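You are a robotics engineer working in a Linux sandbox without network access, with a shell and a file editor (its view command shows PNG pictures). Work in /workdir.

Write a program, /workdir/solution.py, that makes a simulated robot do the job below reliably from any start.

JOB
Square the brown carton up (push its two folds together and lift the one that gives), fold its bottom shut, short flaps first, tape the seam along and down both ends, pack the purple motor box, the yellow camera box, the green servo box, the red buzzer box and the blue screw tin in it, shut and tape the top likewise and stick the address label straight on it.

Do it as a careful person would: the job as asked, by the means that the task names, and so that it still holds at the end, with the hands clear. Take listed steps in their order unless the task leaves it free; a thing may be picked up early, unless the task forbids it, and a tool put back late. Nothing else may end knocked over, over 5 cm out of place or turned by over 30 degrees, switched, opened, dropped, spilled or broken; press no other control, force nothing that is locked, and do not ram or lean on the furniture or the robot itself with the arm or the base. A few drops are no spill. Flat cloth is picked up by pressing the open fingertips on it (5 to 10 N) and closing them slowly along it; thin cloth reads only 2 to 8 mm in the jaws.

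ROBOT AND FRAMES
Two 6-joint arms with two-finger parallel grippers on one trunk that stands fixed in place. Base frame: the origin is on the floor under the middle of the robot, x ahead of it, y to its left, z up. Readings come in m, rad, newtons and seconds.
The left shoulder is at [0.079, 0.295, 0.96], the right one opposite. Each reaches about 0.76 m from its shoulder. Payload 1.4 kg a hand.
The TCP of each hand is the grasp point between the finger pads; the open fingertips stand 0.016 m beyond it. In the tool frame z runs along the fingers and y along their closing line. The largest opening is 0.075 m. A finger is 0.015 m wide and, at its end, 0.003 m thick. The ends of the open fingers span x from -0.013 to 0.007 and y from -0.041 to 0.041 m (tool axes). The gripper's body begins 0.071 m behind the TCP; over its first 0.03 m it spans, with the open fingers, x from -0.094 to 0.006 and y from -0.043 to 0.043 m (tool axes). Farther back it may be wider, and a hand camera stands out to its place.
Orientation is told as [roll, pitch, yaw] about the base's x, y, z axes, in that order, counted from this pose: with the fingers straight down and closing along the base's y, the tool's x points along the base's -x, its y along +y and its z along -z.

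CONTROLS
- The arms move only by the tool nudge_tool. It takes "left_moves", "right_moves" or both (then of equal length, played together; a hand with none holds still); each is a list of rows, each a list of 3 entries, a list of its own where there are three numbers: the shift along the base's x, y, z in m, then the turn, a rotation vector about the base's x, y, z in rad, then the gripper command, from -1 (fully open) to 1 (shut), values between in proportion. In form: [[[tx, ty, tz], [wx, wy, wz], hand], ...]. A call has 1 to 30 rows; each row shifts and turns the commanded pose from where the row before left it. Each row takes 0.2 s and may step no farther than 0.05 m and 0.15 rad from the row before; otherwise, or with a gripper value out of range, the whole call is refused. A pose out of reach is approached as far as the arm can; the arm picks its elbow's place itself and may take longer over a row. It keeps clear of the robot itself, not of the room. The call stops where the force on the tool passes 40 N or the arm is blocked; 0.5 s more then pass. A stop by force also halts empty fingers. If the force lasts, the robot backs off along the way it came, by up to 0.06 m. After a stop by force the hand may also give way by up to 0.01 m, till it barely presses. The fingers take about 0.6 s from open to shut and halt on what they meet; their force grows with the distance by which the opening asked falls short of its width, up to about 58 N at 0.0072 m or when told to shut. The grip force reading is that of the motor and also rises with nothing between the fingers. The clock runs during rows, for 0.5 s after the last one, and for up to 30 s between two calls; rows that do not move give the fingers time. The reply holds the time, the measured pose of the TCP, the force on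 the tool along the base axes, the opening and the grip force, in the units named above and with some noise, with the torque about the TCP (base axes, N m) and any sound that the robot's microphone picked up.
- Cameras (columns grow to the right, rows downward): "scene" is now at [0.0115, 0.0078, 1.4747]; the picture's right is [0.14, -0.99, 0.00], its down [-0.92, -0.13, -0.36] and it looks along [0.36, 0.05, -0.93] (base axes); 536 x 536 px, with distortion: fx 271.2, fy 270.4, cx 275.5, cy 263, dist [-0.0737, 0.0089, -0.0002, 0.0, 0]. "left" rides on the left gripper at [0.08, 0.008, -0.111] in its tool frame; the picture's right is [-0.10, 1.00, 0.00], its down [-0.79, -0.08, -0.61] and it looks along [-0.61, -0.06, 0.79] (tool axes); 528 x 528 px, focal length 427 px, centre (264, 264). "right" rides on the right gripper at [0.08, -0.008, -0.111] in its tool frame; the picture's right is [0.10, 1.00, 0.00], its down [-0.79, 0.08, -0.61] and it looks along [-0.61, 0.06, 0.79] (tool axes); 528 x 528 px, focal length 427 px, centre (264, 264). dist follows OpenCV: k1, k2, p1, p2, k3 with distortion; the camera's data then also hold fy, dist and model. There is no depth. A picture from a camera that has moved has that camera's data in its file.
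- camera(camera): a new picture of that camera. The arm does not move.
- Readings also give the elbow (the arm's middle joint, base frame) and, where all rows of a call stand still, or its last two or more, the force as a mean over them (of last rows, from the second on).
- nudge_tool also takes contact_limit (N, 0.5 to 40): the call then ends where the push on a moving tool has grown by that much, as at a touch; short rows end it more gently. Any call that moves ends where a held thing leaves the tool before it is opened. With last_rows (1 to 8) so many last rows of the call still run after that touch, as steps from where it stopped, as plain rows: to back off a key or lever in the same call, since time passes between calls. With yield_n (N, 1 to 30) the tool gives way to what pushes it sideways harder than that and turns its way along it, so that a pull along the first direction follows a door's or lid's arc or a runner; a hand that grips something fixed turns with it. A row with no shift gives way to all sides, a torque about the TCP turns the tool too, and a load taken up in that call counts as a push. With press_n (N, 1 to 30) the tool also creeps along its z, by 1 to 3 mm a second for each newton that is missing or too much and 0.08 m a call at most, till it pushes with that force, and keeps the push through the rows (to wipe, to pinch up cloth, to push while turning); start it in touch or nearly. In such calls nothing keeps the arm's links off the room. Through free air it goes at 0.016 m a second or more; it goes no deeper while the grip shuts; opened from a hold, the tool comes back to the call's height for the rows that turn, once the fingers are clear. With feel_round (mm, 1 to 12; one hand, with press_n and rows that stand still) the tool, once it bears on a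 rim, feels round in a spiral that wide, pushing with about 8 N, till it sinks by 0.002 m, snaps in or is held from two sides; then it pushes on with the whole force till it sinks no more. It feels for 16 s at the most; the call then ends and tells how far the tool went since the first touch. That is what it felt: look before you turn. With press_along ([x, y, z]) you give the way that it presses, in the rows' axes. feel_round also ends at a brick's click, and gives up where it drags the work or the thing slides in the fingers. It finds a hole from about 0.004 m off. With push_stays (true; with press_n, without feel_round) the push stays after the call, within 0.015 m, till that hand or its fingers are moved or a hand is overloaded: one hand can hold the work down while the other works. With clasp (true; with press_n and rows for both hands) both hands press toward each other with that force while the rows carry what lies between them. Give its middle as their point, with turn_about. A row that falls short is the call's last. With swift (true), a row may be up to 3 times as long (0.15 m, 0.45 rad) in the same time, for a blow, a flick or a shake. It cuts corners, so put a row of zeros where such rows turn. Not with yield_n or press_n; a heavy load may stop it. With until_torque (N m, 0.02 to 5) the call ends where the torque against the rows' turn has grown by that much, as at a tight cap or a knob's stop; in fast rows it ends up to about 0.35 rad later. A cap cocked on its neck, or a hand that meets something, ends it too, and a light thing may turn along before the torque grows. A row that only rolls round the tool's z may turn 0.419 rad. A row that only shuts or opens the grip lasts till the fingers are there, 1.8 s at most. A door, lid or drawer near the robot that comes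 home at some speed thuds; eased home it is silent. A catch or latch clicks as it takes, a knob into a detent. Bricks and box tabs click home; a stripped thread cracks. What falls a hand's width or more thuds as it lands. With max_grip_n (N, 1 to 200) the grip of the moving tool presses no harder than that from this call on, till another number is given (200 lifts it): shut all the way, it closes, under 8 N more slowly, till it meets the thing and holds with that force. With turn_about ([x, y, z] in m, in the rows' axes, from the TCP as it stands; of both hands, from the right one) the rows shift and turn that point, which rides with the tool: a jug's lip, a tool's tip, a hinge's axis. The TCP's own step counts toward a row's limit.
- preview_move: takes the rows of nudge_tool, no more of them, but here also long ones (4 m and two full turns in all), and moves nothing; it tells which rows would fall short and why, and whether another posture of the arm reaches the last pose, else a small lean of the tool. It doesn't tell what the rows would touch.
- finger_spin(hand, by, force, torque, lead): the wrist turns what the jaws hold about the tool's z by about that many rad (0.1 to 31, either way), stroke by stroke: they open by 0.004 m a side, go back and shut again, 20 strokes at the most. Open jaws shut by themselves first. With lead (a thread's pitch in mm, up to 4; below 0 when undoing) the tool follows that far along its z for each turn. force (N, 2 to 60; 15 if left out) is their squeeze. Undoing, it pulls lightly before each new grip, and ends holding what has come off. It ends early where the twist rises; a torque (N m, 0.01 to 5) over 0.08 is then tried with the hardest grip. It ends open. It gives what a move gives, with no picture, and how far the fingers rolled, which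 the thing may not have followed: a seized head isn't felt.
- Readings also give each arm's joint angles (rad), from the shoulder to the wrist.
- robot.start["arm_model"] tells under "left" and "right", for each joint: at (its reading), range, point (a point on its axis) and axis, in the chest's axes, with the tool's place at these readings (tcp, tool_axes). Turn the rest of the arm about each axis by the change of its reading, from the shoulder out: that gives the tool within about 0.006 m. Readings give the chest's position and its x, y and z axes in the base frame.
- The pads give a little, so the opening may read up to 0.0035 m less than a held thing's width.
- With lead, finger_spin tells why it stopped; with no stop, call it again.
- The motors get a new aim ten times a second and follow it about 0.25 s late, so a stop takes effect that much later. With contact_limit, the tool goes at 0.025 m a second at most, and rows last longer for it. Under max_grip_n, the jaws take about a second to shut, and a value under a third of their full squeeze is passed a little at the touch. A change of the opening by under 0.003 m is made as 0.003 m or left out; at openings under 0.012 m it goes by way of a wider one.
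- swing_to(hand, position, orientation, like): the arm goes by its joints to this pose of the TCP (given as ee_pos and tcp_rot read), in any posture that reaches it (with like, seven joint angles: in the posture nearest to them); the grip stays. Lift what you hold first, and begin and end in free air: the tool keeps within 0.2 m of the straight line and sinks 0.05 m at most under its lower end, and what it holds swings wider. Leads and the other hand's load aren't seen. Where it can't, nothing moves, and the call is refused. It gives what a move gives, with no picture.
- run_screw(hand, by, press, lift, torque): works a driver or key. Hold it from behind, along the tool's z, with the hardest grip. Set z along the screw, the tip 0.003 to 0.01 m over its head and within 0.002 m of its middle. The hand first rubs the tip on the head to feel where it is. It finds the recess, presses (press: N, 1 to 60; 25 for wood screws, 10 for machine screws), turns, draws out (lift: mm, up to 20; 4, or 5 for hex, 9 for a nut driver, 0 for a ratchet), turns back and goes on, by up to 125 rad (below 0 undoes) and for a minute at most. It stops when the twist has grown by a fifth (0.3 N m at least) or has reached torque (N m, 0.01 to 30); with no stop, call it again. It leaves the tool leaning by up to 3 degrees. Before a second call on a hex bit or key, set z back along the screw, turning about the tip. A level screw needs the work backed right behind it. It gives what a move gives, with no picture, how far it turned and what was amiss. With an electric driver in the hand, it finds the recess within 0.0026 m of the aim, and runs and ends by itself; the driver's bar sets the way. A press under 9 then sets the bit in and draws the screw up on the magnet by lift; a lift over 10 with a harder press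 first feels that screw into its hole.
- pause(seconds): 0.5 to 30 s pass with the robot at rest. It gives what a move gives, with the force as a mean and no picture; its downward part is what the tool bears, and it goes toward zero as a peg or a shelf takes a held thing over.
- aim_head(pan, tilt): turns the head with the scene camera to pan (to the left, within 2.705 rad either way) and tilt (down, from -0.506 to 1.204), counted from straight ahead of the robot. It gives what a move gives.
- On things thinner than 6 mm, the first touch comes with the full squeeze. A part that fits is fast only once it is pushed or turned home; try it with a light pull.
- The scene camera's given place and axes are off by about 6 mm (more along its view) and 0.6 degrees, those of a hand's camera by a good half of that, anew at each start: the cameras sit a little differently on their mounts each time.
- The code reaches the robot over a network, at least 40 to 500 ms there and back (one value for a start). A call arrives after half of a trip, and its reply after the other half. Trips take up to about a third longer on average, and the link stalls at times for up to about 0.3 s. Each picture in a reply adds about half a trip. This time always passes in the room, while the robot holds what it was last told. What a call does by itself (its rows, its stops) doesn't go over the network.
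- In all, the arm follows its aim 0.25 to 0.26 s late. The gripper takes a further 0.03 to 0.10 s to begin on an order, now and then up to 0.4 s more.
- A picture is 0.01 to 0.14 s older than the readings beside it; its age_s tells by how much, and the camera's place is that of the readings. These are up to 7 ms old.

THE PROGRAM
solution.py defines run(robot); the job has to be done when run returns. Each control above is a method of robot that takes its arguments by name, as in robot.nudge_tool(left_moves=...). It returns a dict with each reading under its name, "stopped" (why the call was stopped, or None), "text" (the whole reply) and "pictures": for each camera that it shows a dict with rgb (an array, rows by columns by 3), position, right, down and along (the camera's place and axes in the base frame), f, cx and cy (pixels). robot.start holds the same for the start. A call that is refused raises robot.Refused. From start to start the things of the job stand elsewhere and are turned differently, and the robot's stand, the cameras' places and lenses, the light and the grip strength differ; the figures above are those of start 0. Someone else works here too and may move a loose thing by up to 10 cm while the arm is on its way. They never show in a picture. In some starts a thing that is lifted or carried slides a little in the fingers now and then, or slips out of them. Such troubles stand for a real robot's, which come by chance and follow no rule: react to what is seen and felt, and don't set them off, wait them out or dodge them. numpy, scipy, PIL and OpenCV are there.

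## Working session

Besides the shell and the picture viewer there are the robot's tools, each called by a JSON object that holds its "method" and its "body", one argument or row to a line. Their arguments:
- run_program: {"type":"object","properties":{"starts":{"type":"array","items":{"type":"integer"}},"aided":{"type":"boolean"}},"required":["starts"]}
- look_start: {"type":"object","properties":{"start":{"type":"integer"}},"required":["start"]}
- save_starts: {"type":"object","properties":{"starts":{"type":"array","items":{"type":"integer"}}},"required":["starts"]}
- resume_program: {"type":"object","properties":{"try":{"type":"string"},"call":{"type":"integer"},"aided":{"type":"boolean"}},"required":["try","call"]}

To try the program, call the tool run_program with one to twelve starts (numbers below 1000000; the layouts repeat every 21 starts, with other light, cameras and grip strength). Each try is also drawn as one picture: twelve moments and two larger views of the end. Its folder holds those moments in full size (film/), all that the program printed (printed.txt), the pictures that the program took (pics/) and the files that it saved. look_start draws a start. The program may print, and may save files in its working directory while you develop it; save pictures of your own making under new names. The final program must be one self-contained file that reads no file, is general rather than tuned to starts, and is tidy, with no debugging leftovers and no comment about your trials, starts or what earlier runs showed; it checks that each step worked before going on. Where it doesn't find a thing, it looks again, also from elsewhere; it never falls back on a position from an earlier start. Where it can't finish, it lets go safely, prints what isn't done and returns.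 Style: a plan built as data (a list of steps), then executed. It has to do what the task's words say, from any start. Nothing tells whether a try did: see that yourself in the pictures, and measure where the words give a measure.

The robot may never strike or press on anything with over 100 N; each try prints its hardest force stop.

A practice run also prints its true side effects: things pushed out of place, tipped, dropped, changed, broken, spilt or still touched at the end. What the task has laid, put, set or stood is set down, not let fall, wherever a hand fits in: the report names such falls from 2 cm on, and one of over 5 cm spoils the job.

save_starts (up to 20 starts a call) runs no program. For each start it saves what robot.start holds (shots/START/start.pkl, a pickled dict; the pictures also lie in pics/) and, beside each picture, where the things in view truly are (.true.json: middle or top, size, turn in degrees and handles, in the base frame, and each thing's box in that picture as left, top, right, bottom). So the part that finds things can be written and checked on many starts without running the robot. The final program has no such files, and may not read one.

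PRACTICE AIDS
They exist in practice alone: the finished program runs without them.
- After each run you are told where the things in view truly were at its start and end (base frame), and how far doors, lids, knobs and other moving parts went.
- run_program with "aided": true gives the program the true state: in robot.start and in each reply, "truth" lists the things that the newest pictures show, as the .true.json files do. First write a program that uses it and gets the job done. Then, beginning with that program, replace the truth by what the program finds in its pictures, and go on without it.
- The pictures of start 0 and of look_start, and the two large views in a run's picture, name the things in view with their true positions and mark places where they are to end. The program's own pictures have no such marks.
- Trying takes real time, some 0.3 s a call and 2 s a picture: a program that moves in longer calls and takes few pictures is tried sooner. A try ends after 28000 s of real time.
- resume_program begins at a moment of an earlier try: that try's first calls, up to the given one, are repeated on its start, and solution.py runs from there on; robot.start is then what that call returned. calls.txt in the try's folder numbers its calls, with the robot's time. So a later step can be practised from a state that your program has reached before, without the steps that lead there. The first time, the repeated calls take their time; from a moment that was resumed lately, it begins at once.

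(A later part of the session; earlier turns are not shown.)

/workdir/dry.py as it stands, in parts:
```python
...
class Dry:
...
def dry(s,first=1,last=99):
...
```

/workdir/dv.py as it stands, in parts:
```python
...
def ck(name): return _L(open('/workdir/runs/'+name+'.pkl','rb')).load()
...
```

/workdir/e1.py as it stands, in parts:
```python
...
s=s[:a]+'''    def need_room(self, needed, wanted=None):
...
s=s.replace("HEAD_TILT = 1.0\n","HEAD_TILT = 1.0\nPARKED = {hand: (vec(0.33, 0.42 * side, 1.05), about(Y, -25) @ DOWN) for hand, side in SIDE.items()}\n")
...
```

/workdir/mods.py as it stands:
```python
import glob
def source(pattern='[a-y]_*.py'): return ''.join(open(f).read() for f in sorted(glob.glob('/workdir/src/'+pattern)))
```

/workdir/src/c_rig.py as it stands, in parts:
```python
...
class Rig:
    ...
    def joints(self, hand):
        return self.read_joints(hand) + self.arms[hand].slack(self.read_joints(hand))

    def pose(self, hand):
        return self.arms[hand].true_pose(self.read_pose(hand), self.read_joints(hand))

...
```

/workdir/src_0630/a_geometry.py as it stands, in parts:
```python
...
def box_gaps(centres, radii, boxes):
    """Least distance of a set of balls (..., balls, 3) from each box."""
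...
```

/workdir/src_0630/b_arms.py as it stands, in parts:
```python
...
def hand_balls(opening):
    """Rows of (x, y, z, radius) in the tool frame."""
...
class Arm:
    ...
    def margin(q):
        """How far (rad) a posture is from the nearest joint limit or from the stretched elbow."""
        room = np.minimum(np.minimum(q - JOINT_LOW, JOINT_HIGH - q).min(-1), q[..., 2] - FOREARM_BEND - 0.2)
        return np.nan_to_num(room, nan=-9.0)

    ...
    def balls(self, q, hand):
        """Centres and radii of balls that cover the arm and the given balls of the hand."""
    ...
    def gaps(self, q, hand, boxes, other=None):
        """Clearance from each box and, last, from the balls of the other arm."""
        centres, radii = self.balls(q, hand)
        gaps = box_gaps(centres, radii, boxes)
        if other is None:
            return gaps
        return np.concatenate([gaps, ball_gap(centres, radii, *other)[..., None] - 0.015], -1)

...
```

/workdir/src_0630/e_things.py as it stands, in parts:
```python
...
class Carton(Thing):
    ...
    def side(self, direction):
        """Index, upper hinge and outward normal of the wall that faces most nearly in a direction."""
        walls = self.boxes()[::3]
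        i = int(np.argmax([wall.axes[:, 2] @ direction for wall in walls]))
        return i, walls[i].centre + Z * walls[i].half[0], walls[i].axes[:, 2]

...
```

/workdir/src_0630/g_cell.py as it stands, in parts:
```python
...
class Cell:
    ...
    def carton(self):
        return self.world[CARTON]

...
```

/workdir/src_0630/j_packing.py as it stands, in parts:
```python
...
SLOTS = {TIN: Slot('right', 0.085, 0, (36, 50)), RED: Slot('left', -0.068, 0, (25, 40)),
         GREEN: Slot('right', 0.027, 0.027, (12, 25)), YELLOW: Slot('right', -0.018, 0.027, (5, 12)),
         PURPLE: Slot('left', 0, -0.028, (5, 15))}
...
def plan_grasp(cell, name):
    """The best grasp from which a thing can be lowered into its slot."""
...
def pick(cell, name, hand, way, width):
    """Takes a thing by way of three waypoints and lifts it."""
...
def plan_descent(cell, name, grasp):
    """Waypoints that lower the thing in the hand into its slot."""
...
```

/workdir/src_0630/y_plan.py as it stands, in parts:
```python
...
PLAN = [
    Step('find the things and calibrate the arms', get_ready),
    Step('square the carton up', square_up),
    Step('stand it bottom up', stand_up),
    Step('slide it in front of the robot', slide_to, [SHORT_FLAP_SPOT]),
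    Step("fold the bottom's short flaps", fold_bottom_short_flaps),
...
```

```bash
cd /workdir && cat src/g_cell.py src/b_arms.py
```

```text
# ---------------------------------------------------------------------------------------------------------------------
# The work cell: choosing poses, travelling and looking
# ---------------------------------------------------------------------------------------------------------------------

Choice = namedtuple('Choice', 'score hand index way blockers swept')
NO_LOAD = np.zeros((0, 4))
HEAD_TILT = 1.0
PARKED = {hand: (vec(0.33, 0.42 * side, 1.05), about(Y, -25) @ DOWN) for hand, side in SIDE.items()}


class InTheWay(Trouble):
    """Some of the things to be packed stand where a move needs room."""

    def __init__(self, names, swept):
        super().__init__('no room because of the ' + ' and the '.join(names))
        self.names, self.swept = names, swept


class Moved(Trouble):
    """A thing is no longer where the move was planned for."""


def best_of(*choices):
    """The best of some choices, provided that it is possible and nothing stands in its way."""
    best = max(choices, key=lambda choice: choice.score)
    require(best.way, 'no pose of the hand has the reach and the room')
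    if best.blockers:
        raise InTheWay(best.blockers, best.swept)
    return best


class Cell:
    def __init__(self, robot):
        self.rig, self.world = Rig(robot), World()
        self.load = dict.fromkeys(SIDE, NO_LOAD)        # balls of what each hand carries, in its tool frame
        self.padding = 0.025                            # added to the hands until the arms are calibrated
        self.held = {}                                  # the thing to be packed that a hand carries
        self.grip = self.gun_home = self.gun_rest = None
        self.outcomes = []                              # states that the carton may be in, the likeliest first
        self.lost = set()                               # things that are not where they were last seen
        self.stuck = set()                              # things that could not be set aside

    @property
    def carton(self):
        return self.world[CARTON]

    def expect(self, name, **changes):
        self.world.things[name] = self.world[name].changed(**changes)
        if 'place' in changes:
            self.stuck.clear()

    def hand(self, hand, width=None):
        fingers = hand_balls(self.rig.width[hand] if width is None else width)
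        return np.vstack([fingers, self.load[hand]]) + vec(0, 0, 0, self.padding)

    def arm_balls(self, hand):
        return self.rig.arms[hand].balls(self.rig.joints(hand), self.hand(hand))

    def items(self, *left_out):
        """The things that can be set aside."""
        return [name for name in self.world.things if name in SIZES and name not in (*left_out, *self.stuck)]

    def choose(self, hand, poses, width, cost=0.0, skip=(), extra=(), other=None, room=0.012):
        """Picks from poses (options by waypoints) the option with the most reach and room and the least cost.
        skip names things that may be touched; extra boxes and the other arm's balls may not."""
        arm, items = self.rig.arms[hand], self.items(*skip)
        balls = hand_balls(self.rig.width[hand] if width is None else width) + vec(0, 0, 0, self.padding)
        p, R = poses[0], np.broadcast_to(poses[1], poses[0].shape + (3,))
        q = arm.joints(p, R)
        margin = arm.margin(q).min(1)
        hope = np.where(margin > 0.03, np.minimum(margin, 0.25) - np.ravel(cost), -np.inf)
        boxes = [self.world[name].boxes()[0] for name in items] + self.world.boxes(*skip, *items) + list(extra)
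        score, index, order = -np.inf, None, np.argsort(-hope)
        for some in np.split(order, range(30, len(order), 30)):
            if not len(some := some[hope[some] > score]):
                break
            gaps = arm.gaps(q[some], balls, boxes, other).min(1)
            blocked = gaps[:, :len(items)] < 0.003
            tightest = np.minimum(np.where(blocked, 1, gaps[:, :len(items)]).min(1, initial=room),
                                  gaps[:, len(items):].min(1))
            scores = np.where(tightest > 0.001, hope[some] - 0.3 * (1 - tightest / room) - blocked.sum(1), -np.inf)
            if scores.max() > score:
                score, index, blockers = scores.max(), some[scores.argmax()], blocked[scores.argmax()]
        if index is None:
            return Choice(score, hand, None, [], [], None)
        return Choice(score, hand, index, list(zip(p[index], R[index])), list(itertools.compress(items, blockers)),
                      joined(arm.balls(q[index], balls)))

    def need_room(self, needed, wanted=None):
        """Makes sure that no thing to be packed stands within the needed balls nor, if it can be helped, the wanted."""
        def within(balls, names):
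            return [name for name in names if name in self.world.things
                    and box_gaps(*balls, self.world[name].boxes()).min() < 0]

        require(not within(needed, self.stuck), 'there is no room')
        both = joined(needed, wanted or needed)
        if names := within(both, self.items()):
            raise InTheWay(names, both)

    def way_to(self, hand, pose, width):
        """Waypoints that lead a hand to a pose through free air."""
        rig, arm = self.rig, self.rig.arms[hand]
        width = rig.width[hand] if width is None else width
        start, goal = arm.joints(*rig.aim[hand]), arm.joints(*pose[:2])
        require(arm.margin(goal) > 0, 'a pose is out of reach')
        path = arm.route(start if arm.margin(start) > -0.2 else rig.joints(hand), goal,
                         self.hand(hand, max(width, rig.width[hand])), self.world.boxes(), self.arm_balls(OTHER[hand]))
        return [pose + (width,) for pose in arm.poses_along(path, 0.025 if len(self.load[hand]) else 0.038)]

    def travel(self, hand, pose, width=None):
        self.rig.go({hand: self.way_to(hand, pose, width)}, step=0.04, hold=1)

    def travel_both(self, poses, widths=(None, None)):
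        """Moves the hands together where they keep apart that way, else one after the other."""
        ways = {hand: self.way_to(hand, pose, width) for (hand, pose), width in zip(poses.items(), widths)}
        rows, balls = np.arange(max(map(len, ways.values()))), []
        for hand, way in ways.items():
            arm, (p, R, _) = self.rig.arms[hand], map(np.array, zip(*way))
            balls += arm.balls(arm.joints(p, R)[np.minimum(rows, len(way) - 1)], self.hand(hand, OPEN))
        apart = ball_gap(*balls)
        if apart.min() > min(0.07, apart[0] - 0.005, apart[-1] - 0.005) > 0.02:
            self.rig.go(ways, step=0.04, hold=1)
        else:
            for (hand, pose), width in zip(poses.items(), widths):
                self.travel(hand, pose, width)

    def park(self, *hands):
        """Takes hands out of the way and out of the head's view."""
        poses = {hand: PARKED[hand] for hand in hands or SIDE if not self.parked(hand)}
        if len(poses) == 2:
            self.travel_both(poses)
        elif poses:
            self.travel(*next(iter(poses.items())))
        for hand in poses:
            if not len(self.load[hand]) and self.rig.off_course(hand):
                self.rig.take_over(hand)

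    def parked(self, hand):
        return norm(self.rig.aim[hand][0] - PARKED[hand][0]) < 0.03

    def pictures(self, *cameras):
        pictures = [self.rig.picture(camera) for camera in cameras]
        for picture, hand in itertools.product(pictures, SIDE):
            p, R = self.rig.pose(hand)
            for ball in self.load[hand]:
                picture.hide((p + R @ ball[:3])[None], ball[3:] + 0.005)
        return pictures

    def view(self, hand, target, direction, distance):
        """A picture of a point from the hand's camera, taken from about a direction and distance."""
        rng, (spot, axes), arm = np.random.default_rng(0), self.rig.eye[hand], self.rig.arms[hand]
        along = unit(unit(direction) + rng.normal(0, 0.3, (3000, 3)) * rng.random((3000, 1)))
        far = distance * np.exp(rng.normal(0, 0.12, 3000))
        R = tool(along, rng.normal(size=(3000, 3))) @ about(X, -12) @ axes.T
        p, R = at(target - times(far, along), R, spot)
        cost = (np.arccos(np.minimum(along @ unit(direction), 1)) + np.abs(np.log(far / distance))
                + 0.4 * np.nan_to_num(norm((arm.joints(p, R) - self.rig.joints(hand)) * JOINT_LEVER)))
        choice = self.choose(hand, (p[:, None], R[:, None]), None, cost, other=self.arm_balls(OTHER[hand]), room=0.05)
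        require(choice.way and not choice.blockers, 'the hand finds no place to look from')
        self.travel(hand, choice.way[0])
        return self.pictures(hand)[0]

    def other_views(self):
        """Pictures of the table from ever other places."""
        self.park()
        yield self.pictures('scene')
        for pan in (0.3, -0.3):
            self.rig.call('aim_head', pan=pan, tilt=HEAD_TILT + 0.1)
            pictures = self.pictures('scene')
            self.rig.call('aim_head', pan=0, tilt=HEAD_TILT)
            yield pictures
        for y, hand in itertools.product((0.27, 0.08), SIDE):
            picture = self.view(hand, vec(0.5, y * SIDE[hand], TABLE), leaning(X, 15), 0.36)
            self.park(hand)
            yield [picture]

    def search(self, name, pictures):
        if found := self.world.search(name, self.world[name], pictures):
            self.world.things[name] = found
            self.lost.discard(name)

    def look(self, *names):
        """Looks at the table afresh. The named things are searched for until they are found."""
        self.park()
        pictures = self.pictures('scene')
        if self.outcomes or self.carton.lying:
            self.world.things[CARTON], self.outcomes = self.world.likeliest(self.outcomes or [self.carton], pictures), []
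        for name in [name for name in self.world.things if name not in (BENCH, BOARD)]:
            thing, result = self.world.refine(name, self.world[name], pictures)
            if result.seen > 0.35 and result.match > GOOD_MATCH:
                self.world.things[name] = thing
                self.lost.discard(name)
            elif result.seen > 0.35 or name in self.lost:
                self.lost.add(name)
                self.search(name, pictures)
        views = self.other_views()
        while lost := sorted(self.lost & set(names)):
            require(pictures := next(views, None), f'the {lost[0]} is nowhere to be seen')
            for name in lost:
                self.search(name, pictures)
        self.park()

    def confirm(self, name, way, *cameras):
        """A last look before the hand closes in. Returns the waypoints, shifted along with the thing."""
        before, pictures = self.world[name], self.pictures(*cameras)
        after, result = self.world.refine(name, before, pictures)
        if result.seen < 0.25:
            return way
        if result.match < GOOD_MATCH:
            singly = [self.world.refine(name, before, [picture]) for picture in pictures]
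            after, result = max(singly, key=lambda pair: pair[1].match * (pair[1].seen > 0.25))
        if result.match < GOOD_MATCH:
            self.lost.add(name)
            self.search(name, pictures)
            raise Moved(f'the {name} is not where it was')
        if getattr(before, 'round', False):
            after.place[2] = before.place[2]
        self.world.things[name] = after
        if norm(after.place[:2] - before.place[:2]) > 0.012:
            raise Moved(f'the {name} has been shifted')
        (p0, R0), (p1, R1) = before.pose(), after.pose()
        return [(p1 + R1 @ R0.T @ (pose[0] - p0), R1 @ R0.T @ pose[1]) + tuple(pose[2:]) for pose in way]

    def approach_carton(self, ways, widths, *cameras):
        """Brings both hands to their first waypoints and has a last look. Returns the corrected waypoints."""
        self.travel_both({hand: way[0] for hand, way in ways.items()}, widths)
        both = iter(self.confirm(CARTON, sum(ways.values(), []), 'scene', *cameras))
        return {hand: [next(both) for _ in way] for hand, way in ways.items()}

    def measure_carton(self, pictures, place=1.0, skew=0.0, flaps=0.0):
        """Takes over the carton's place and shape from pictures, if they fit. Returns how well they do."""
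        carton, result = self.world.reshape(self.carton, pictures, place, skew, flaps)
        if result.match > GOOD_MATCH:
            self.world.things[CARTON] = carton
        return result.match

    def see_carton(self, place=2.0, skew=0.0, flaps=0.0):
        """Parks the arms and measures the carton, which has to be in about the expected state."""
        self.park()
        pictures = self.pictures('scene')
        if self.measure_carton(pictures, place, skew, flaps) <= GOOD_MATCH:
            self.look(CARTON)
            require(self.measure_carton(pictures, place, skew, flaps) > GOOD_MATCH, 'the carton is not as expected')
        return pictures[0]

    def flap_pair(self):
        """The indices of the flaps to the left and right."""
        return [self.carton.side(Y * SIDE[hand])[0] for hand in SIDE]

    def see_flap_pair(self):
        """Measures the carton and returns the angles of the flaps to its left and right, whatever they are."""
        picture = self.see_carton(skew=3, flaps=4)
        for side in self.flap_pair():
            angles = np.arange(-60, 141, 6)
            merits = [agreement(self.carton.with_flap(side, angle).solids(), picture) for angle in angles]
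            self.carton.flaps[1, side] = angles[np.argmax(merits - np.abs(angles - self.carton.flaps[1, side]) / 15)]
        self.measure_carton([picture], 0.5, 2, 4)
        return self.carton.flaps[1, self.flap_pair()]

    def expect_flap_pair(self, angle):
        self.carton.flaps[1, self.flap_pair()] = angle


def calibration_poses(cell, hand, count):
    """Postures, as different as can be, in which the hand's camera sees much of the things."""
    rng, arm, (spot, axes) = np.random.default_rng(0), cell.rig.arms[hand], cell.rig.eye[hand]
    marks = [thing.pose()[0] for name, thing in cell.world.things.items() if name not in (BENCH, BOARD, CARTON)] * 2
    marks = np.array(marks + [plate.centre for plate in cell.carton.boxes()[6:]])
    p = rng.uniform((0.26, -0.12, 0.87), (0.56, 0.42, 1.02), (30000, 3)) * vec(1, SIDE[hand], 1)
    R = tool(level(rng.normal(0, 0.6, p.shape), -1), rng.normal(size=p.shape))
    rays = marks - (p + R @ spot)[:, None]
    x, y, depth = np.moveaxis(rays @ (R @ axes), 2, 0)
    in_view = (np.abs(x) < 0.55 * depth) & (y > -0.55 * depth) & (y < np.where(np.abs(x) < 0.18 * depth, 0.2, -0.15) * depth)
    shown = (in_view & (depth < 0.5) & (unit(rays)[..., 2] < -0.45)).sum(1)
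    q = arm.joints(p, R)
    good = np.flatnonzero((arm.margin(q) > 0.15) & (shown >= 5))
    good = good[arm.gaps(q[good], cell.hand(hand, OPEN), cell.world.boxes()).min(1) > 0.035]
    picks = [good[shown[good].argmax()]]
    while len(picks) < count:
        novelty = norm((q[good, None] - q[picks]) * vec(1, 1, 1, 1, 1, 0.6)).min(1)
        picks.append(good[np.argmax(novelty * np.sqrt(np.minimum(shown[good], 10)))])
    now = cell.rig.joints(hand)
    while picks:
        picks.sort(key=lambda i: -norm((q[i] - now) * JOINT_LEVER))
        now = q[picks.pop()]
        yield arm.pose(now)


def get_ready(cell):
    """Finds all things and calibrates the robot against them."""
    rig = cell.rig
    rig.call('aim_head', pan=0, tilt=HEAD_TILT)
    cell.world = World()
    for pictures in cell.other_views():
        if not (missing := cell.world.survey(pictures)):
            break
    require(not missing, 'not found: ' + ', '.join(missing))
    pictures = cell.pictures('scene')
    for hand in SIDE:
        for pose in calibration_poses(cell, hand, 9):
            cell.travel(hand, pose, OPEN)
            pictures += cell.pictures(hand)
        cell.park(hand)
    match, count = calibrate(rig, cell.world, pictures)
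    require(match > GOOD_MATCH and count >= 6, 'the pictures of the hands do not agree')
    cell.padding = 0.0
    for name in (BENCH, BOARD):
        cell.world.things[name] = cell.world.refine(name, cell.world[name], pictures[:1])[0]


# ---------------------------------------------------------------------------------------------------------------------
# The arms: kinematics with their errors, a ball model for clearances, and routes
# ---------------------------------------------------------------------------------------------------------------------

DOWN = np.diag([-1.0, 1.0, -1.0])
FLANGE = np.array([[0, 0, 1.0], [0, 1, 0], [-1, 0, 0]])
JOINT_LOW = vec(-2.583, -1.536, 0.035, -1.536, 0.035, -2.059)
JOINT_HIGH = vec(3.019, 2.059, 3.054, 1.536, 3.107, 2.059)
JOINT_LEVER = vec(0.45, 0.4, 0.35, 0.25, 0.2, 0.12)
JOINT_GIVE = 1 / vec(400, 700, 340, 11, 11.5, 12)       # rad per N m that a joint trails its command
JOINT_SAG = vec(0, 0.75, 0.6, 7, 6, 0) / 1000           # rad per N m that the readings do not show
JOINT_PLAY = vec(0, 0, 0, 2.2, 2.2, 0) / 1000
UPPER_ARM, FOREARM, FOREARM_BEND = 0.264, np.hypot(0.245, 0.06), np.arctan2(0.06, 0.245)
LINK_WEIGHTS = 9.81 * vec(1.2, 0.9, 0.4, 0.4, 0.7)
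OPEN = 0.075
TIP = vec(-0.003, 0, 0.016)                             # the middle of the fingers' end
CORNER = vec(0.006, 0, 0.016)                           # its corner on the camera's side
HEEL = vec(-0.011, 0, 0.016)                            # its other corner


def hand_balls(opening):
    """Rows of (x, y, z, radius) in the tool frame."""
    balls = []
    profile = ((0.012, -0.009, 0.003), (0, -0.018, 0.005), (-0.015, -0.032, 0.007), (-0.03, -0.046, 0.008),
               (-0.045, -0.062, 0.009), (-0.062, -0.083, 0.011))
    for side, (z, back, r) in itertools.product((-1, 1), profile):
        for x in np.linspace(back, 0.006 - r, 2 + int(-back / 0.025)):
            balls.append((x, side * (opening / 2 + 0.9 * r), z, r + 0.001))
    balls += [(x, y, -0.086, 0.016) for x in (-0.079, -0.044, -0.009) for y in (-0.028, 0, 0.028)]
    balls += [(-0.044, 0, z, 0.031) for z in (-0.12, -0.15, -0.18)]
    balls += [(x, 0, -0.128, 0.007) for x in (0, 0.02, 0.04, 0.06)]
    balls += [(x, y, z, 0.017) for x, z in ((0.08, -0.128), (0.096, -0.116)) for y in (-0.01, 0.01)]
    return np.array(balls)


class Arm:
    """One arm. Its errors are: shift and turn of its foot, joint offsets, extra sag, and its camera's mount."""

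    USUAL_ERRORS = np.r_[4, 1, -2, 0, -8, np.zeros(19)] / 1000
    ERROR_SPREAD = vec(10, 3, 3, 4, 8, 4, 10, 10, 10, 35, 25, 40, 0.01, 0.5, 1, 2, 3, 0.01, 2, 2, 5, 5, 5, 5) / 1000

    def __init__(self, name):
        self.name, self.side = name, SIDE[name]
        self.home = vec(0.06, 0.3 * self.side, 0.96)
        self.payload = (0.0, np.zeros(3))               # weight in N and its place in the tool frame
        self.set_errors(np.zeros(24))

    def set_errors(self, errors):
        self.errors = errors
        self.foot, self.stand = self.home + errors[:3], spin(errors[3:6])
        self.offsets, self.sag, self.mount = errors[6:12], JOINT_SAG + errors[12:18], errors[18:]

    def joints(self, p, R):
        """Joint angles for a pose; NaN where it is out of reach."""
        p, R = (p - self.foot) @ self.stand, self.stand.T @ R
        wrist = p - 0.1663 * R[..., 2] - 0.044 * R[..., 0]
        azimuth = np.arctan2(wrist[..., 1], wrist[..., 0])
        M = axial(2, -azimuth) @ R @ FLANGE.T
        pitch, roll = np.arctan2(-M[..., 2, 0], M[..., 0, 0]), np.arctan2(-M[..., 1, 2], M[..., 1, 1])
        yaw = np.arcsin(np.clip(M[..., 1, 0], -1, 1))
        r = norm(wrist[..., :2]) - 0.02 - 0.074 * np.cos(pitch)
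        z = wrist[..., 2] + 0.074 * np.sin(pitch)
        c = (r * r + z * z - UPPER_ARM ** 2 - FOREARM ** 2) / (2 * UPPER_ARM * FOREARM)
        bend = np.arccos(np.where(np.abs(c) <= 1, c, np.nan))
        lift = np.arctan2(r, z) - np.arctan2(FOREARM * np.sin(bend), UPPER_ARM + FOREARM * np.cos(bend))
        elbow = bend + FOREARM_BEND
        return np.stack([-self.side * azimuth, lift, elbow, pitch - lift - elbow + np.pi / 2,
                         np.pi / 2 + self.side * yaw, -self.side * roll], -1)

    def chain(self, q):
        """A point on each joint axis, the axes, and the tool's pose."""
        s = self.side
        R1 = self.stand @ axial(2, -s * q[..., 0])
        R2 = R1 @ axial(1, q[..., 1])
        R3 = R2 @ axial(1, q[..., 2] - np.pi / 2)
        R4 = R3 @ axial(1, q[..., 3])
        R6 = R4 @ axial(2, s * (q[..., 4] - np.pi / 2)) @ axial(0, -s * q[..., 5])
        shoulder = self.foot + 0.02 * R1[..., 0]
        elbow = shoulder + UPPER_ARM * R2[..., 2]
        wrist = elbow + R3 @ vec(0.245, 0, 0.06)
        knuckle = wrist + 0.074 * R4[..., 0]
        points = np.stack([0 * shoulder + self.foot, shoulder, elbow, wrist, knuckle, knuckle], -2)
        axes = np.stack([-s * R1[..., 2], R1[..., 1], R1[..., 1], R1[..., 1], s * R4[..., 2], -s * R6[..., 0]], -2)
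        return points, axes, knuckle + R6 @ vec(0.1663, 0, -0.044), R6 @ FLANGE

    def pose(self, q):
        return self.chain(q)[2:]

    @staticmethod
    def margin(q):
        """How far (rad) a posture is from the nearest joint limit or from the stretched elbow."""
        room = np.minimum(np.minimum(q - JOINT_LOW, JOINT_HIGH - q).min(-1), q[..., 2] - FOREARM_BEND - 0.2)
        return np.nan_to_num(room, nan=-9.0)

    def reach(self, pose):
        return self.margin(self.joints(*pose[:2]))

    def torques(self, q, spot, force):
        """Joint torques from a force on a spot of the tool."""
        points, axes, p, R = self.chain(q)
        return (np.cross(p + R @ spot - points, force) * axes).sum(-1)

    def slack(self, q):
        """True joint angles minus their readings."""
        points, axes, p, R = self.chain(q)
        places = np.array([points[1:3].mean(0), points[2:4].mean(0), points[3], points[4],
                           p + R @ vec(-0.044, 0, -0.12), p + R @ self.payload[1]])
        weights = times(np.r_[LINK_WEIGHTS, self.payload[0]], -Z)
        moments = np.cross(places - points[:, None], weights)
        load = (np.einsum('jlk,jk->jl', moments, axes) * np.triu(np.ones((6, 6)), -1)).sum(1)
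        return self.offsets + self.sag * load + JOINT_PLAY * np.tanh(load / 0.05)

    def carried(self, pose, q, change):
        """Where a pose that rides with the tool goes when the joints change."""
        (p0, R0), (p1, R1) = self.pose(q), self.pose(q + change)
        D = R1 @ R0.T
        return p1 + D @ (pose[0] - p0), D @ pose[1]

    def true_pose(self, reading, q, noise=0.0):
        placed = self.foot + self.stand @ (reading[0] - self.home), self.stand @ reading[1]
        return self.carried(placed, q, self.slack(q) + noise)

    def reading_for(self, pose, q):
        p, R = self.carried(pose, q, -self.slack(q))
        return self.home + (p - self.foot) @ self.stand, self.stand.T @ R

    def pressing(self, pose, force, spot=TIP):
        """The command under which the tool rests at a pose while the world pushes a spot of it with a force."""
        q = self.joints(*pose[:2])
        require(np.isfinite(q).all(), 'a pose is out of reach')
        return self.pose(q - JOINT_GIVE * self.torques(q, spot, force)) + tuple(pose[2:])

    def balls(self, q, hand):
        """Centres and radii of balls that cover the arm and the given balls of the hand."""
        points, axes, p, R = self.chain(q)
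        shoulder, elbow, wrist, knuckle = (points[..., i, :] for i in range(1, 5))
        crook = elbow + 0.052 * (wrist - elbow) + 0.212 * np.cross(wrist - elbow, axes[..., 2, :])
        arm = [shoulder + (elbow - shoulder) * u for u in (0.4, 0.7, 1)]
        arm += [crook + (wrist - crook) * u for u in np.linspace(0, 1, 5)]
        arm += [knuckle, knuckle + 0.055 * self.side * axes[..., 4, :]]
        centres = np.concatenate([np.stack(arm, -2), p[..., None, :] + hand[:, :3] @ np.swapaxes(R, -1, -2)], -2)
        return centres, np.r_[[0.042] * 3, [0.036] * 7, hand[:, 3]]

    def hide_in(self, picture, q, opening):
        """Marks the part of a picture that the arm covers."""
        hand = hand_balls(opening)
        centres, radii = self.balls(q, hand)
        x, y, z = np.pad(hand[:, :3], ((10, 0), (0, 0)), constant_values=np.nan).T
        parts = [(z > -0.07) & (y > 0), (z > -0.07) & (y < 0), (z < -0.05) & (z > -0.1)]
        if picture.name != self.name:
            parts += [slice(0, 3), slice(2, 4), slice(3, 8), slice(7, 10), (z < -0.07) & (x < 0),
                      (z < -0.1) & (x >= 0), np.r_[8, 9, np.flatnonzero(z < -0.14)]]
        for part in parts:
            picture.hide(centres[part], radii[part] + (0.003 if picture.name == self.name else 0.007))

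    def gaps(self, q, hand, boxes, other=None):
        """Clearance from each box and, last, from the balls of the other arm."""
        centres, radii = self.balls(q, hand)
        gaps = box_gaps(centres, radii, boxes)
        if other is None:
            return gaps
        return np.concatenate([gaps, ball_gap(centres, radii, *other)[..., None] - 0.015], -1)

    def route(self, start, goal, hand, boxes, other):
        """Postures that lead from start to goal past all obstacles (two random trees, then short cuts). What is close
        at either end is left behind as steeply as can be."""
        ends, rng, steepness = np.array([start, goal]), np.random.default_rng(0), 0.25
        close = self.gaps(ends, hand, boxes, other) - 0.004

        def free(a, b):
            between = np.linspace(a, b, 2 + int(norm((a - b) * JOINT_LEVER) / 0.012))
            need = close + steepness * norm((between[:, None] - ends) * JOINT_LEVER)[..., None]
            return (self.gaps(between, hand, boxes, other) >= np.minimum(need.min(1), 0.03)).all()

        def grow(tree, target, stride):
            branch = tree[np.argmin(norm((np.array([b[-1] for b in tree]) - target) * JOINT_LEVER))]
            way = target - branch[-1]
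            end = branch[-1] + way * min(1, stride / max(norm(way * JOINT_LEVER), 1e-9))
            if free(branch[-1], end):
                tree.append(branch + [end])
                return True
            return False

        low = np.maximum(JOINT_LOW + 0.08, np.minimum(start, goal) - 0.7)
        high = np.minimum(JOINT_HIGH - 0.04, np.maximum(start, goal) + 0.7)
        low[2] = max(low[2], FOREARM_BEND + 0.25)
        if free(start, goal):
            return [start, goal]
        trees = [[start]], [[goal]]
        for i in range(4000):
            one, two, steepness = trees[i % 2], trees[1 - i % 2], max(0.25 - 0.05 * (i // 200), 0)
            if grow(one, rng.uniform(low, high), rng.choice([0.02, 0.05, 0.12])) and grow(two, one[-1][-1], 9):
                break
        else:
            raise Trouble(f'the {self.name} arm has no free way')
        path = trees[0][-1] + trees[1][-1][-2::-1]
        for _ in range(80):
            i, j = sorted(rng.integers(0, len(path) - 1, 2))
            a, b = (path[k] + (path[k + 1] - path[k]) * rng.random() for k in (i, j))
            if i < j and free(a, b):
                path = path[:i + 1] + [a, b] + path[j + 1:]
        i = 0
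        while i < len(path) - 2:
            if free(path[i], path[i + 2]):
                del path[i + 1]
            else:
                i += 1
        return path

    def poses_along(self, path, step):
        """Tool poses along a path of postures, close enough to follow it."""
        poses = []
        for a, b in zip(path, path[1:]):
            for count in itertools.count(2):
                p, R = self.pose(np.linspace(a, b, count))
                turns = unspin(R[1:] @ np.swapaxes(R[:-1], 1, 2))
                if norm(np.diff(p, axis=0)).max() <= step and norm(turns).max() <= 0.11:
                    break
            poses += list(zip(p[1:], R[1:]))
        return poses
```

```bash
cd /workdir && cat dry.py; cat dv.py; ls -d */ | tail -30; ls runs 2>/dev/null | tail
```

```text
"""kinematic dry run of the PLAN on the modelled layouts"""
from dv import *
import sys,traceback
V=False
class Dry:
    def __init__(s):
        s.start=pickle.load(open('/workdir/shots/0/start.pkl','rb')); s.r=dict(s.start); s.r['right_ft_force']=[0,0,0]; s.A={h:Arm(h) for h in SIDE}; s.t=0
        s.P={h:(np.array(s.r[h+'_ee_pos']),Rotation.from_euler('xyz',s.r[h+'_tcp_rot']).as_matrix()@DOWN) for h in SIDE}; s.low=9
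    def rep(s,**k):
        for h,(p,R) in s.P.items(): s.r[h+'_ee_pos']=p; s.r[h+'_tcp_rot']=Rotation.from_matrix(R@DOWN).as_euler('xyz'); s.r[h+'_joint angles']=np.insert(s.A[h].joints(p,R),2,0)
        return {**s.r,'stopped':None,'heard':'rip',**k}
    def nudge_tool(s,left_moves=None,right_moves=None,contact_limit=None,**k):
        if contact_limit: return s.rep(stopped='touch')
        s.t+=0.2*len(left_moves or right_moves)+0.7
        for h,M in(('left',left_moves),('right',right_moves)):
            for d,w,gr in M or []:
                assert norm(d)<=0.05 and norm(w)<=0.15,('row',d,w); p,R=s.P[h]; s.P[h]=p+d,spin(w)@R; m=s.A[h].reach(s.P[h])
                if m<-0.02 : s.low=min(s.low,m)
                if m<-5: raise Trouble('DRY out of reach '+h)
                s.r[h+'_opening']=(1-gr)/2*OPEN if gr<1 else s.shut(h)
        return s.rep()
    def shut(s,h):
        p=s.P[h][0]; c=s.cell
        if h in c.held: return c.held[h].width
        for n in [n for n in c.world.things if n in SIZES]:
            if norm(c.world[n].pose()[0]-p)<0.025: return c.world[n].size[0]
        if h=='right' and(c.grip or GUN in c.world.things and norm(c.world[GUN].pose()[0]-p)<0.08): return HANDLE
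        return 0.003
    def pause(s,seconds): s.t+=seconds; return s.rep()
    def aim_head(s,**k): return s.rep()
Cell.pictures=lambda s,*c:[None]
def _look(s,*n):
    s.park()
    if s.outcomes: s.world.things[CARTON]=s.outcomes[0]; s.outcomes=[]
    if NOISE:
        for k,t in s.world.things.items():
            if k not in(BENCH,BOARD): t.place=t.place+RNG.normal(0,1,3)*(0.0007,0.0007,0.4)
Cell.look=_look; NOISE=int(os.environ.get('NOISE',0)); RNG=np.random.default_rng(NOISE)
_ex=Cell.expect
def ex(s,n,**k):
    if NOISE and 'place' in k: k['place']=k['place']+RNG.normal(0,1,3)*(0.005,0.005,2)
    _ex(s,n,**k)
Cell.expect=ex
Cell.confirm=lambda s,n,w,*c:w
Cell.measure_carton=lambda s,*a,**k:1
Cell.see_flap_pair=lambda s:(s.park(),s.carton.flaps[1,s.flap_pair()])[1]
import dv
dv.measure_grip=lambda *a:None; dv.layers_gape=lambda *a:True
Roller.felt=lambda s,n:0
TAPED=[0]
Carton.tape_shares=lambda s,p:[TAPED[0]]*2
def _after(name,v):
    f=getattr(dv,name)
    def g(*a): f(*a); TAPED[0]=v
    setattr(dv,name,g)
_after('run_tape',1); _after('swing_over',0)
World.refine=lambda s,n,t,p,k=1:(t,Fit(0,1,1))
_rg=Roller.go
def rg(s,*a,**k): m=s.middle; a=list(a); a[4:5]=[min(x,0.01) for x in a[4:5]]; _rg(s,*a,**k); s.middle=m
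Roller.go=rg
_in=[False]
def _inc(c,n,p): return n not in c.world.things
dv.in_carton=_inc
_sa=dv.set_aside
def sa(c,n,k=None): p=c.world[n].place; r=_sa(c,n,k); LOG.append(f"{'aside' if r else 'STUCK'} {n.split()[0]} {norm((c.world[n].place-p)[:2]):.2f}"); return r
dv.set_aside=sa
_pc=dv.push_carton
def pc(c):
    if os.environ.get('NOPUSH') or not _pc(c): return False
    LOG.append('push %.2f,%.2f,%.0f'%tuple(c.carton.place)); PICS.append(topview(c.world,'push')); return True
dv.push_carton=pc; PICS=[]
_sf=dv.slide_carton
def sf(c): _sf(c); LOG.append('slide %.2f,%.2f,%.0f'%tuple(c.carton.place)); PICS.append(topview(c.world,'slide'))
dv.slide_carton=sf
_ch=Cell.choose
def ch(s,hand,poses,width,cost=0.0,skip=(),extra=(),other=None,room=0.012):
    global WHY
    r=_ch(s,hand,poses,width,cost,skip,extra,other,room)
    if not r.way:
        arm=s.rig.arms[hand]; p,R=poses[0],np.broadcast_to(poses[1],poses[0].shape+(3,)); q=arm.joints(p,R); M=arm.margin(q); m=M.min(1); ok=m>0.03; i=m.argmax()
        WHY=f'{hand} m{m.max():.2f}@{M[i].argmin()}/{M.shape[1]} q{q[i,M[i].argmin()].round(2)} n{ok.sum()}/{len(ok)}'
        if ok.any():
            names=['plate','trunk']+[n for n,t in s.world.things.items() if n not in tuple(skip)+tuple(SIZES) for b in t.boxes()]+['neigh']+['extra']*len(extra)+['arm']
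            G=arm.gaps(q[ok],hand_balls(s.rig.width[hand] if width is None else width),s.world.boxes(*skip,*SIZES)+list(extra),other); i=G.min((1,2)).argmax(); w,k=np.unravel_index(G[i].argmin(),G[i].shape); WHY+=f' gap {G[i].min():.3f} {names[k]}@{w}'
    return r
Cell.choose=ch
_bo=dv.best_of
def bo(*C):
    b=max(C,key=lambda c:c.score); f=sys._getframe(1).f_code.co_name
    if not b.way: raise Trouble('no pose in '+f+' '+WHY)
    b=_bo(*C); m=Arm(b.hand).reach((np.array([w[0] for w in b.way]),np.array([w[1] for w in b.way]))).min()
    if m<0.1 or V: LOG.append(f'{f}:{b.hand[0]} m{m:.2f}'+(f' s{b.score:.2f}' if V else ''))
    return b
dv.best_of=bo
class Stop(Exception): pass
def _raise(c): raise Stop()
def dry(s,first=1,last=99):
    global LOG
    TAPED[0]=0; r=Dry(); c=Cell(r); r.cell=c; c.world=layout(s); c.padding=0; ims=[]; out=[]; t0=time.time()
    for i,st in enumerate(PLAN):
        if i<first or i>last: continue
        LOG=[]; r.low=9; _in[0]=False; why=None
        try: why=carry_out(c,st)
        except Stop as e:
            why='@'+'/'.join(f.name+':'+str(f.lineno) for f in traceback.extract_tb(e.__context__.__traceback__)[1:5])
        if LOG or why or r.low<0: out.append(f"[{i}] "+', '.join(LOG)+(f' LOW {r.low:.2f}' if r.low<0 else '')+(' FAIL '+why if why else ''))
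        if i in(1,5,8,11,22) or why: ims.append(topview(c.world,f'{s}:{i}'))
        if why: break
    print(s,f'{r.t:.0f}s/{time.time()-t0:.0f}s',' '.join(out),flush=True); return ims,c
if __name__=='__main__':
    dv.print=lambda *a:LOG.append('<'+str(a[0]).split(': ',1)[-1]+'>'); dv.let_go_safely=_raise; A=[int(a) for a in sys.argv[1:]] or range(21); V=len(A)==1; ims=[]
    for s in A: I=dry(s,1,int(os.environ.get('LAST',99)))[0]; ims+=PICS*V+I if V else I[-1:]
    sheet(ims,4)
"""dev helpers: exec the modules, load calibration data, draw overlays"""
import mods,pickle,time,os
exec(mods.source(os.environ.get('MODS','[a-y]_*.py')))
np.set_printoptions(precision=4,suppress=True,linewidth=170)
class Fake:
    def __init__(s): s.start=pickle.load(open('/workdir/shots/0/start.pkl','rb'))
def truth_of(D):
    T={}
    for d in D:
        for t in d[3]: T[t['name']]=t
    return T
def true_things(T):
    o={n:vec(*T[n]['centre'][:2],T[n]['yaw']) for n in SIZES if n in T}
    for k,n,d in((CARTON,'brown carton',180),(FEEDER,'address label',-90),(GUN,'red tape gun',0)):
        if n in T: o[k]=vec(*T[n]['centre'][:2],T[n]['yaw']+d)
    return o
def load(s):
    D=pickle.load(open(f'runs/085_start{s}/cal.pkl','rb')); g=Rig(Fake()); P=[]
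    for n,d,j,t in D[:-1]:
        p=g.placed(Picture(n,d,j.get(n)))
        for h,a in g.arms.items(): a.hide_in(p,j[h],OPEN)
        P.append(p)
    return g,P,true_things(truth_of(D))
def errs(w,o,align=False):
    K=[k for k in o if k in w.things]; A=np.array([w[k].place for k in K]); B=np.array([o[k] for k in K]); a=0; t=0
    if align:
        a0,b0=A[:,:2].mean(0),B[:,:2].mean(0); u,v=A[:,:2]-a0,B[:,:2]-b0; a=np.degrees(np.arctan2((u[:,0]*v[:,1]-u[:,1]*v[:,0]).sum(),(u*v).sum())); A=np.c_[u@yawed(a)[:2,:2].T+b0,A[:,2]+a]
    return ' '.join(f"{k.split()[0][:3]} {d[0]*1000:.0f},{d[1]*1000:.0f},{0 if k==TIN else wrap(d[2],360 if k not in SIZES else 180 if k in(RED,GREEN) else 90):.0f}" for k,d in zip(K,A-B))
def draw(solids,pic,crop=None,k=2):
    x,y,w=crop or (0,0,pic.rgb.shape[0]); im=np.clip(cv2.resize(pic.image[y:y+w,x:x+w,::-1]*(0.6+0.4*pic.clear[y:y+w,x:x+w,None]),None,fx=k,fy=k,interpolation=cv2.INTER_CUBIC)*235,0,255).astype(np.uint8).copy(); o=Outline(solids,pic)
    for p,u in zip(o.pixels,o.outer): cv2.circle(im,tuple(int(v) for v in ((p-(x,y)+0.5)*k-0.5).round()),1,(255,0,255) if u else (255,255,0),-1)
    return im
def sheet(ims,cols,size=None):
    if size: ims=[cv2.resize(i,(size,size*i.shape[0]//i.shape[1]),interpolation=cv2.INTER_AREA) for i in ims]
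    ims=ims+[ims[0]*0]*(-len(ims)%cols); cv2.imwrite('/workdir/v/a.png',np.vstack([np.hstack(ims[i:i+cols]) for i in range(0,len(ims),cols)]))
def layout(s):
    W=pickle.load(open('/workdir/v/worlds.pkl','rb'))[s]; mk={BENCH:Bench,BOARD:Board,CARTON:Carton,GUN:Gun,FEEDER:Feeder}
    return World({k:(mk[k]() if k in mk else Item(k)).changed(place=p) for k,p in W.items()})
def topview(w,tag='',marks=(),S=400):
    im=np.full((int(0.66*S),int(1.1*S),3),255,np.uint8); px=lambda P:np.round(np.c_[(0.55-P[:,1])*S,(0.86-P[:,0])*S]).astype(np.int32)
    C={'table':(200,230,200),'card':(120,160,200),'purple':(160,40,140),'yellow':(0,220,220),'green':(0,150,0),'red':(0,0,220),'blue':(220,60,0),'tape':(0,120,220),'white':(190,190,190),'dark':(0,0,0),None:(60,60,60)}
    for t in sorted(w.things.values(),key=lambda t:t.height):
        for so in t.solids(): h=cv2.convexHull(px(so.corners.reshape(-1,3))); cv2.fillConvexPoly(im,h,C[so.colour]); cv2.polylines(im,[h],True,(70,70,70),1)
    for x in(.3,.5,.7):
        for y in(-.3,0,.3): cv2.drawMarker(im,tuple(int(v) for v in px(np.array([[x,y]]))[0]),(255,0,255),0,6)
    for m in marks: cv2.circle(im,tuple(int(v) for v in px(np.array([m]))[0]),3,(0,0,0),-1)
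    cv2.putText(im,str(tag),(5,20),0,0.6,(0,0,0),2); return im
import sys
class _L(pickle.Unpickler):
    def find_class(s,m,n): return globals()[n] if n in globals() and isinstance(globals()[n],type) and not m.startswith(('numpy','builtins','scipy','copyreg')) else super().find_class(m,n)
    def persistent_load(s,i): return None
def ck(name): return _L(open('/workdir/runs/'+name+'.pkl','rb')).load()
import json,pv
def pic_at(run,call,cell):
    f=pv.files('/workdir/runs/'+run)[call]; d=json.load(open(f[:-4]+'.json')); d['rgb']=cv2.imread(f)[...,::-1].copy()
    p=cell.rig.placed(Picture('scene',d,None)); p.balance(); return p
def pics_at(run,calls,cell,opening=0.0):
    """pictures with the arms hidden as far as the hand pictures tell"""
    F=pv.files('/workdir/runs/'+run); P=[]; Q={}
    for c in calls:
        f=F[c]; d=json.load(open(f[:-4]+'.json')); d['rgb']=cv2.imread(f)[...,::-1].copy(); n=f[:-4].split('_')[-1]
        p=Picture(n,d,None)
        if n!='scene':
            e=cell.rig.eye[n]; R=p.R@e[1].T; p.joints=Q[n]=Arm(n).joints(p.p-R@e[0],R)
        P.append(cell.rig.placed(p)); p.balance()
    for p in P:
        for n,q in Q.items(): cell.rig.arms[n].hide_in(p,q+cell.rig.arms[n].slack(q),opening)
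    return P
__pycache__/
pics/
runs/
shots/
src/
src_0300/
src_0420/
src_0500/
src_0525/
src_0630/
start0/
v/
095_start33
095_start40
096_start23
096_start29
096_start46
096_start54
099_start24
099_start26
099_start27
099_start28
```

```bash
cd /workdir && cat > t63.py <<'E'
from dry import *
import dry,glob
_c=dry._ch
def ch(s,hand,poses,width,cost=0.0,skip=(),extra=(),other=None,room=0.012):
    r=_c(s,hand,poses,width,cost,skip,extra,other,room)
    if len(extra):
        arm=s.rig.arms[hand]; p,R=poses[0],np.broadcast_to(poses[1],poses[0].shape+(3,)); q=arm.joints(p,R); ok=arm.margin(q).min(1)>0.03
        if not ok.any(): dry.LOG.append('reach'); return r
        G=arm.gaps(q[ok],hand_balls(width),list(extra),other); i=G.min((1,2)).argmax(); w,k=np.unravel_index(G[i].argmin(),G[i].shape)
        c,rad=arm.balls(q[ok][i,w],hand_balls(width)); b=np.argmin([box_gaps(c[j:j+1],rad[j:j+1],[extra[k]]).min() for j in range(len(c))])
        sd={s.carton.side(d)[0]:n for n,d in zip('LRFN',(Y,-Y,X,-X))}
        dry.LOG.append(f'{G[i].min()*1000:.0f}:{sd[k//3]}{k%3}@{w}'+(f'({hand_balls(width)[b-10,0]*1000:.0f},{hand_balls(width)[b-10,2]*1000:.0f})' if b>=10 else f'arm{b}')+('' if r.way else '!'))
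    return r
Cell.choose=ch
for run in sys.argv[1:]:
  for k,name in zip(range(12,17),[s.arguments[0] if hasattr(s,'arguments') else s[2] for s in PLAN[12:17]]):
    name=name if isinstance(name,str) else name[0]
    try: cell,n,T=ck(f'{run}/s{k-1}')
    except Exception as e: print(run,k,e); continue
    r=Dry(); c=Cell(r); r.cell=c; c.world=cell.world; c.padding=0; dry.LOG=[]; dry.V=False
    if name not in c.world.things: print(run,k,name,'gone'); continue
    g=plan_grasp(c,name); hand=SLOTS[name].hand
    if not g: print(run,name,'nograsp'); continue
    pick(c,name,hand,g.choice.way,g.width); h=c.held[hand]; dry.LOG=[]
    for d in [(0,0,0),(0.005,0,0),(-0.005,0,0),(0,0,0.004),(0,0,-0.004)]:
        c.held[hand]=h._replace(pose=(h.pose[0]+d,h.pose[1]))
        try: plan_descent(c,name,g)
        except Trouble as e: pass
    print(run,name[:3],g.pitch,c.carton.flaps[1,[c.carton.side(d)[0] for d in (Y,-Y,X,-X)]].round(),' '.join(l for l in dry.LOG if not l.startswith('plan')))
E
sed -n 1,85p src/y_plan.py; python t63.py 099_start26 099_start24 096_start23
```

```text
# ---------------------------------------------------------------------------------------------------------------------
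# The plan
# ---------------------------------------------------------------------------------------------------------------------

Step = namedtuple('Step', 'text action arguments', defaults=[()])

PLAN = [
    Step('find the things and calibrate the arms', get_ready),
    Step('square the carton up', square_up),
    Step('stand it bottom up', stand_up),
    Step('slide it in front of the robot', slide_to, [SHORT_FLAP_SPOT]),
    Step("fold the bottom's short flaps", fold_bottom_short_flaps),
    Step('lay the tape gun ready', lay_gun_crosswise),
    Step('turn the carton for taping', slide_to, [TAPING_SPOT]),
    Step("fold the bottom's long flaps", fold_long_flaps),
    Step('tape the bottom', tape_seam),
    Step('turn the carton over', turn_over),
    Step('turn it for packing', slide_to, [PACKING_SPOT]),
    Step("bend the top's short flaps out", flare_short_flaps),
    *(Step(f'pack the {name}', pack, [name]) for name in SLOTS),
    Step("fold the top's short flaps", fold_top_short_flaps),
    Step('turn the carton for taping', slide_to, [TAPING_SPOT]),
    Step("fold the top's long flaps", fold_long_flaps),
    Step('tape the top', tape_seam),
    Step('stick the label on', stick_label),
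    Step('put the tape gun back', put_gun_back),
    Step('take the hands clear', Cell.park),
]


def let_go_safely(cell):
    """Takes the hands up and away from the work, and sets down what they hold."""
    rig = cell.rig
    for hand in SIDE:
        if rig.width[hand] == 0 and rig.opening(hand) > 0.001 and not len(cell.load[hand]):
            rig.jaws(hand, 0.03)
        if not cell.parked(hand):
            rig.nudge(hand, 0.04 * Z, step=0.01)
    try:
        for hand, held in list(cell.held.items()):
            set_down(cell, hand, held.way)
            cell.world.things[held.name] = held.item
        if cell.grip:
            cell.park('left')
            lay_gun(cell)
        cell.park()
    except Trouble as trouble:
        print(f'Letting go: {trouble}')


def carry_out(cell, step):
    """Does a step, making room and trying again where need be. Returns what went wrong in the end, if anything."""
    failures, pending = [], {}                          # pending: things to set aside, with the space to keep out of
    for _ in range(16):
        try:
            for name in reversed(list(pending)):
                cell.look(name)
                if not set_aside(cell, name, pending[name]):
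                    cell.stuck.add(name)
                del pending[name]
            step.action(cell, *step.arguments)
            cell.stuck.clear()
            return None
        except InTheWay as trouble:
            further = {name: joined(trouble.swept, *pending.values()) for name in trouble.names if name not in pending}
            if not further:
                cell.stuck.add(pending.popitem()[0])
            pending.update(further)
        except Trouble as trouble:
            print(f'{step.text}: {trouble}')
            failures += [trouble] * (not isinstance(trouble, Moved))
            let_go_safely(cell)
            if len(failures) == 4:
                break
    return str(failures[-1] if failures else 'there is no room')


def run(robot):
    cell = Cell(robot)
    for index, step in enumerate(PLAN):
        if reason := carry_out(cell, step):
            print(f'Stopped, because {reason}. Not done: ' + '; '.join(step.text for step in PLAN[index:]))
            return
    print('The carton is packed, taped and labelled.')
099_start26 blu 45.0 [-28. -29.   1.   1.] 10:R1@5(96,-116) 8:L0@5(-9,12) 8:L1@5(3,12) 13:R1@5(96,-116) 8:R1@5(96,-116)
099_start26 red 50.0 [-28. -29.   1.   1.] 11:R1@5(3,12) 14:R1@5(3,12) 9:R1@5(3,12) 15:R1@5(3,12) 8:R1@5(3,12)
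099_start26 gre 50.0 [-28. -29.   1.   1.] 12:F2@5(-5,-62) 12:F2@5(-5,-62) 12:F2@5(-5,-62) 12:F2@5(-5,-62) 11:F2@5(-5,-62)Traceback (most recent call last):
  File "/workdir/t63.py", line 27, in <module>
    try: plan_descent(c,name,g)
         ~~~~~~~~~~~~^^^^^^^^^^
  File "<string>", line 2241, in plan_descent
  File "/workdir/dry.py", line 90, in bo
    if not b.way: raise Trouble('no pose in '+f+' '+WHY)
                                                    ^^^
NameError: name 'WHY' is not defined
```

```bash
cd /workdir && sed -i "s/^Cell.choose=ch/Cell.choose=ch; dry.WHY=''/" t63.py && python t63.py 099_start26 099_start24 099_start27 096_start23
```

```text
099_start26 blu 45.0 [-28. -29.   1.   1.] 10:R1@5(96,-116) 8:L0@5(-9,12) 8:L1@5(3,12) 13:R1@5(96,-116) 8:R1@5(96,-116)
099_start26 red 50.0 [-28. -29.   1.   1.] 11:R1@5(3,12) 14:R1@5(3,12) 9:R1@5(3,12) 15:R1@5(3,12) 8:R1@5(3,12)
099_start26 gre 50.0 [-28. -29.   1.   1.] 12:F2@5(-5,-62) 12:F2@5(-5,-62) 12:F2@5(-5,-62) 12:F2@5(-5,-62) 11:F2@5(-5,-62)
099_start26 yel 10.0 [-28. -29.   1.   1.] 0:R2@5(96,-116)! 5:R2@5(96,-116) -5:R2@5(96,-116)! 2:R2@5(96,-116) -2:R2@5(96,-116)!
099_start26 pur 10.0 [-28. -29.   1.   0.] 14:N2@5(-5,-62) 14:N2@5(-5,-62) 14:N2@5(-5,-62) 15:N2@5(-5,-62) 14:N2@5(-5,-62)
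099_start24 blu 45.0 [-29. -29.   1.   1.] 10:R1@5(96,-116) 8:L0@3(-9,12) 8:L1@5(3,12) 13:R1@5(96,-116) 8:R1@5(96,-116)
099_start24 red 25.0 [-29. -29.   1.   1.] 12:R1@5(3,12) 15:R1@5(3,12) 9:R1@5(3,12) 14:R1@5(3,12) 9:R1@5(3,12)
099_start24 gre 20.0 [-29. -29.   1.   1.] 12:F2@5(-5,-62) 12:F2@5(-5,-62) 12:F2@5(-5,-62) 13:F2@5(-5,-62) 9:L1@5(-9,12)
099_start24 yel 10.0 [-29. -29.   1.   1.] 0:R2@5(96,-116)! 5:R2@5(96,-116) -4:R2@5(96,-116)! 2:R2@5(96,-116) -1:R2@5(96,-116)!
099_start24 pur 10.0 [-29. -29.   1.   1.] 14:N2@5(-5,-62) 14:N2@5(-5,-62) 14:N2@5(-5,-62) 14:N2@5(-5,-62) 13:N2@5(-5,-62)
099_start27 blu 45.0 [-29. -31.   3.  -0.] 10:R1@5(96,-116) 8:L0@4(-9,12) 7:L1@5(3,12) 12:L0@5(-46,-30) 7:R1@5(96,-116)
099_start27 red 20.0 [-29. -31.   3.  -0.] 12:R1@5(3,12) 16:R1@5(3,12) 9:R1@5(3,12) 15:R1@5(3,12) 9:R1@5(3,12)
099_start27 gre 15.0 [-29. -31.   3.  -1.] 12:F2@5(-5,-62) 12:F2@5(-5,-62) 12:F2@5(-5,-62) 12:F2@5(-5,-62) 9:N1@5(3,12)
099_start27 yel 10.0 [-29. -31.   3.  -1.] 2:R2@5(96,-116) 6:R2@5(96,-116) -3:R2@5(96,-116)! 3:R2@5(96,-116) -0:R2@5(96,-116)!
099_start27 pur 30.0 [-29. -31.   3.  -1.] 15:N2@5(-5,-62) 15:N2@5(-5,-62) 14:N2@5(-5,-62) 15:N2@5(-5,-62) 14:N2@5(-5,-62)
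096_start23 12 [Errno 2] No such file or directory: '/workdir/runs/096_start23/s11.pkl'
096_start23 13 [Errno 2] No such file or directory: '/workdir/runs/096_start23/s12.pkl'
096_start23 14 [Errno 2] No such file or directory: '/workdir/runs/096_start23/s13.pkl'
096_start23 15 [Errno 2] No such file or directory: '/workdir/runs/096_start23/s14.pkl'
096_start23 16 [Errno 2] No such file or directory: '/workdir/runs/096_start23/s15.pkl'
```

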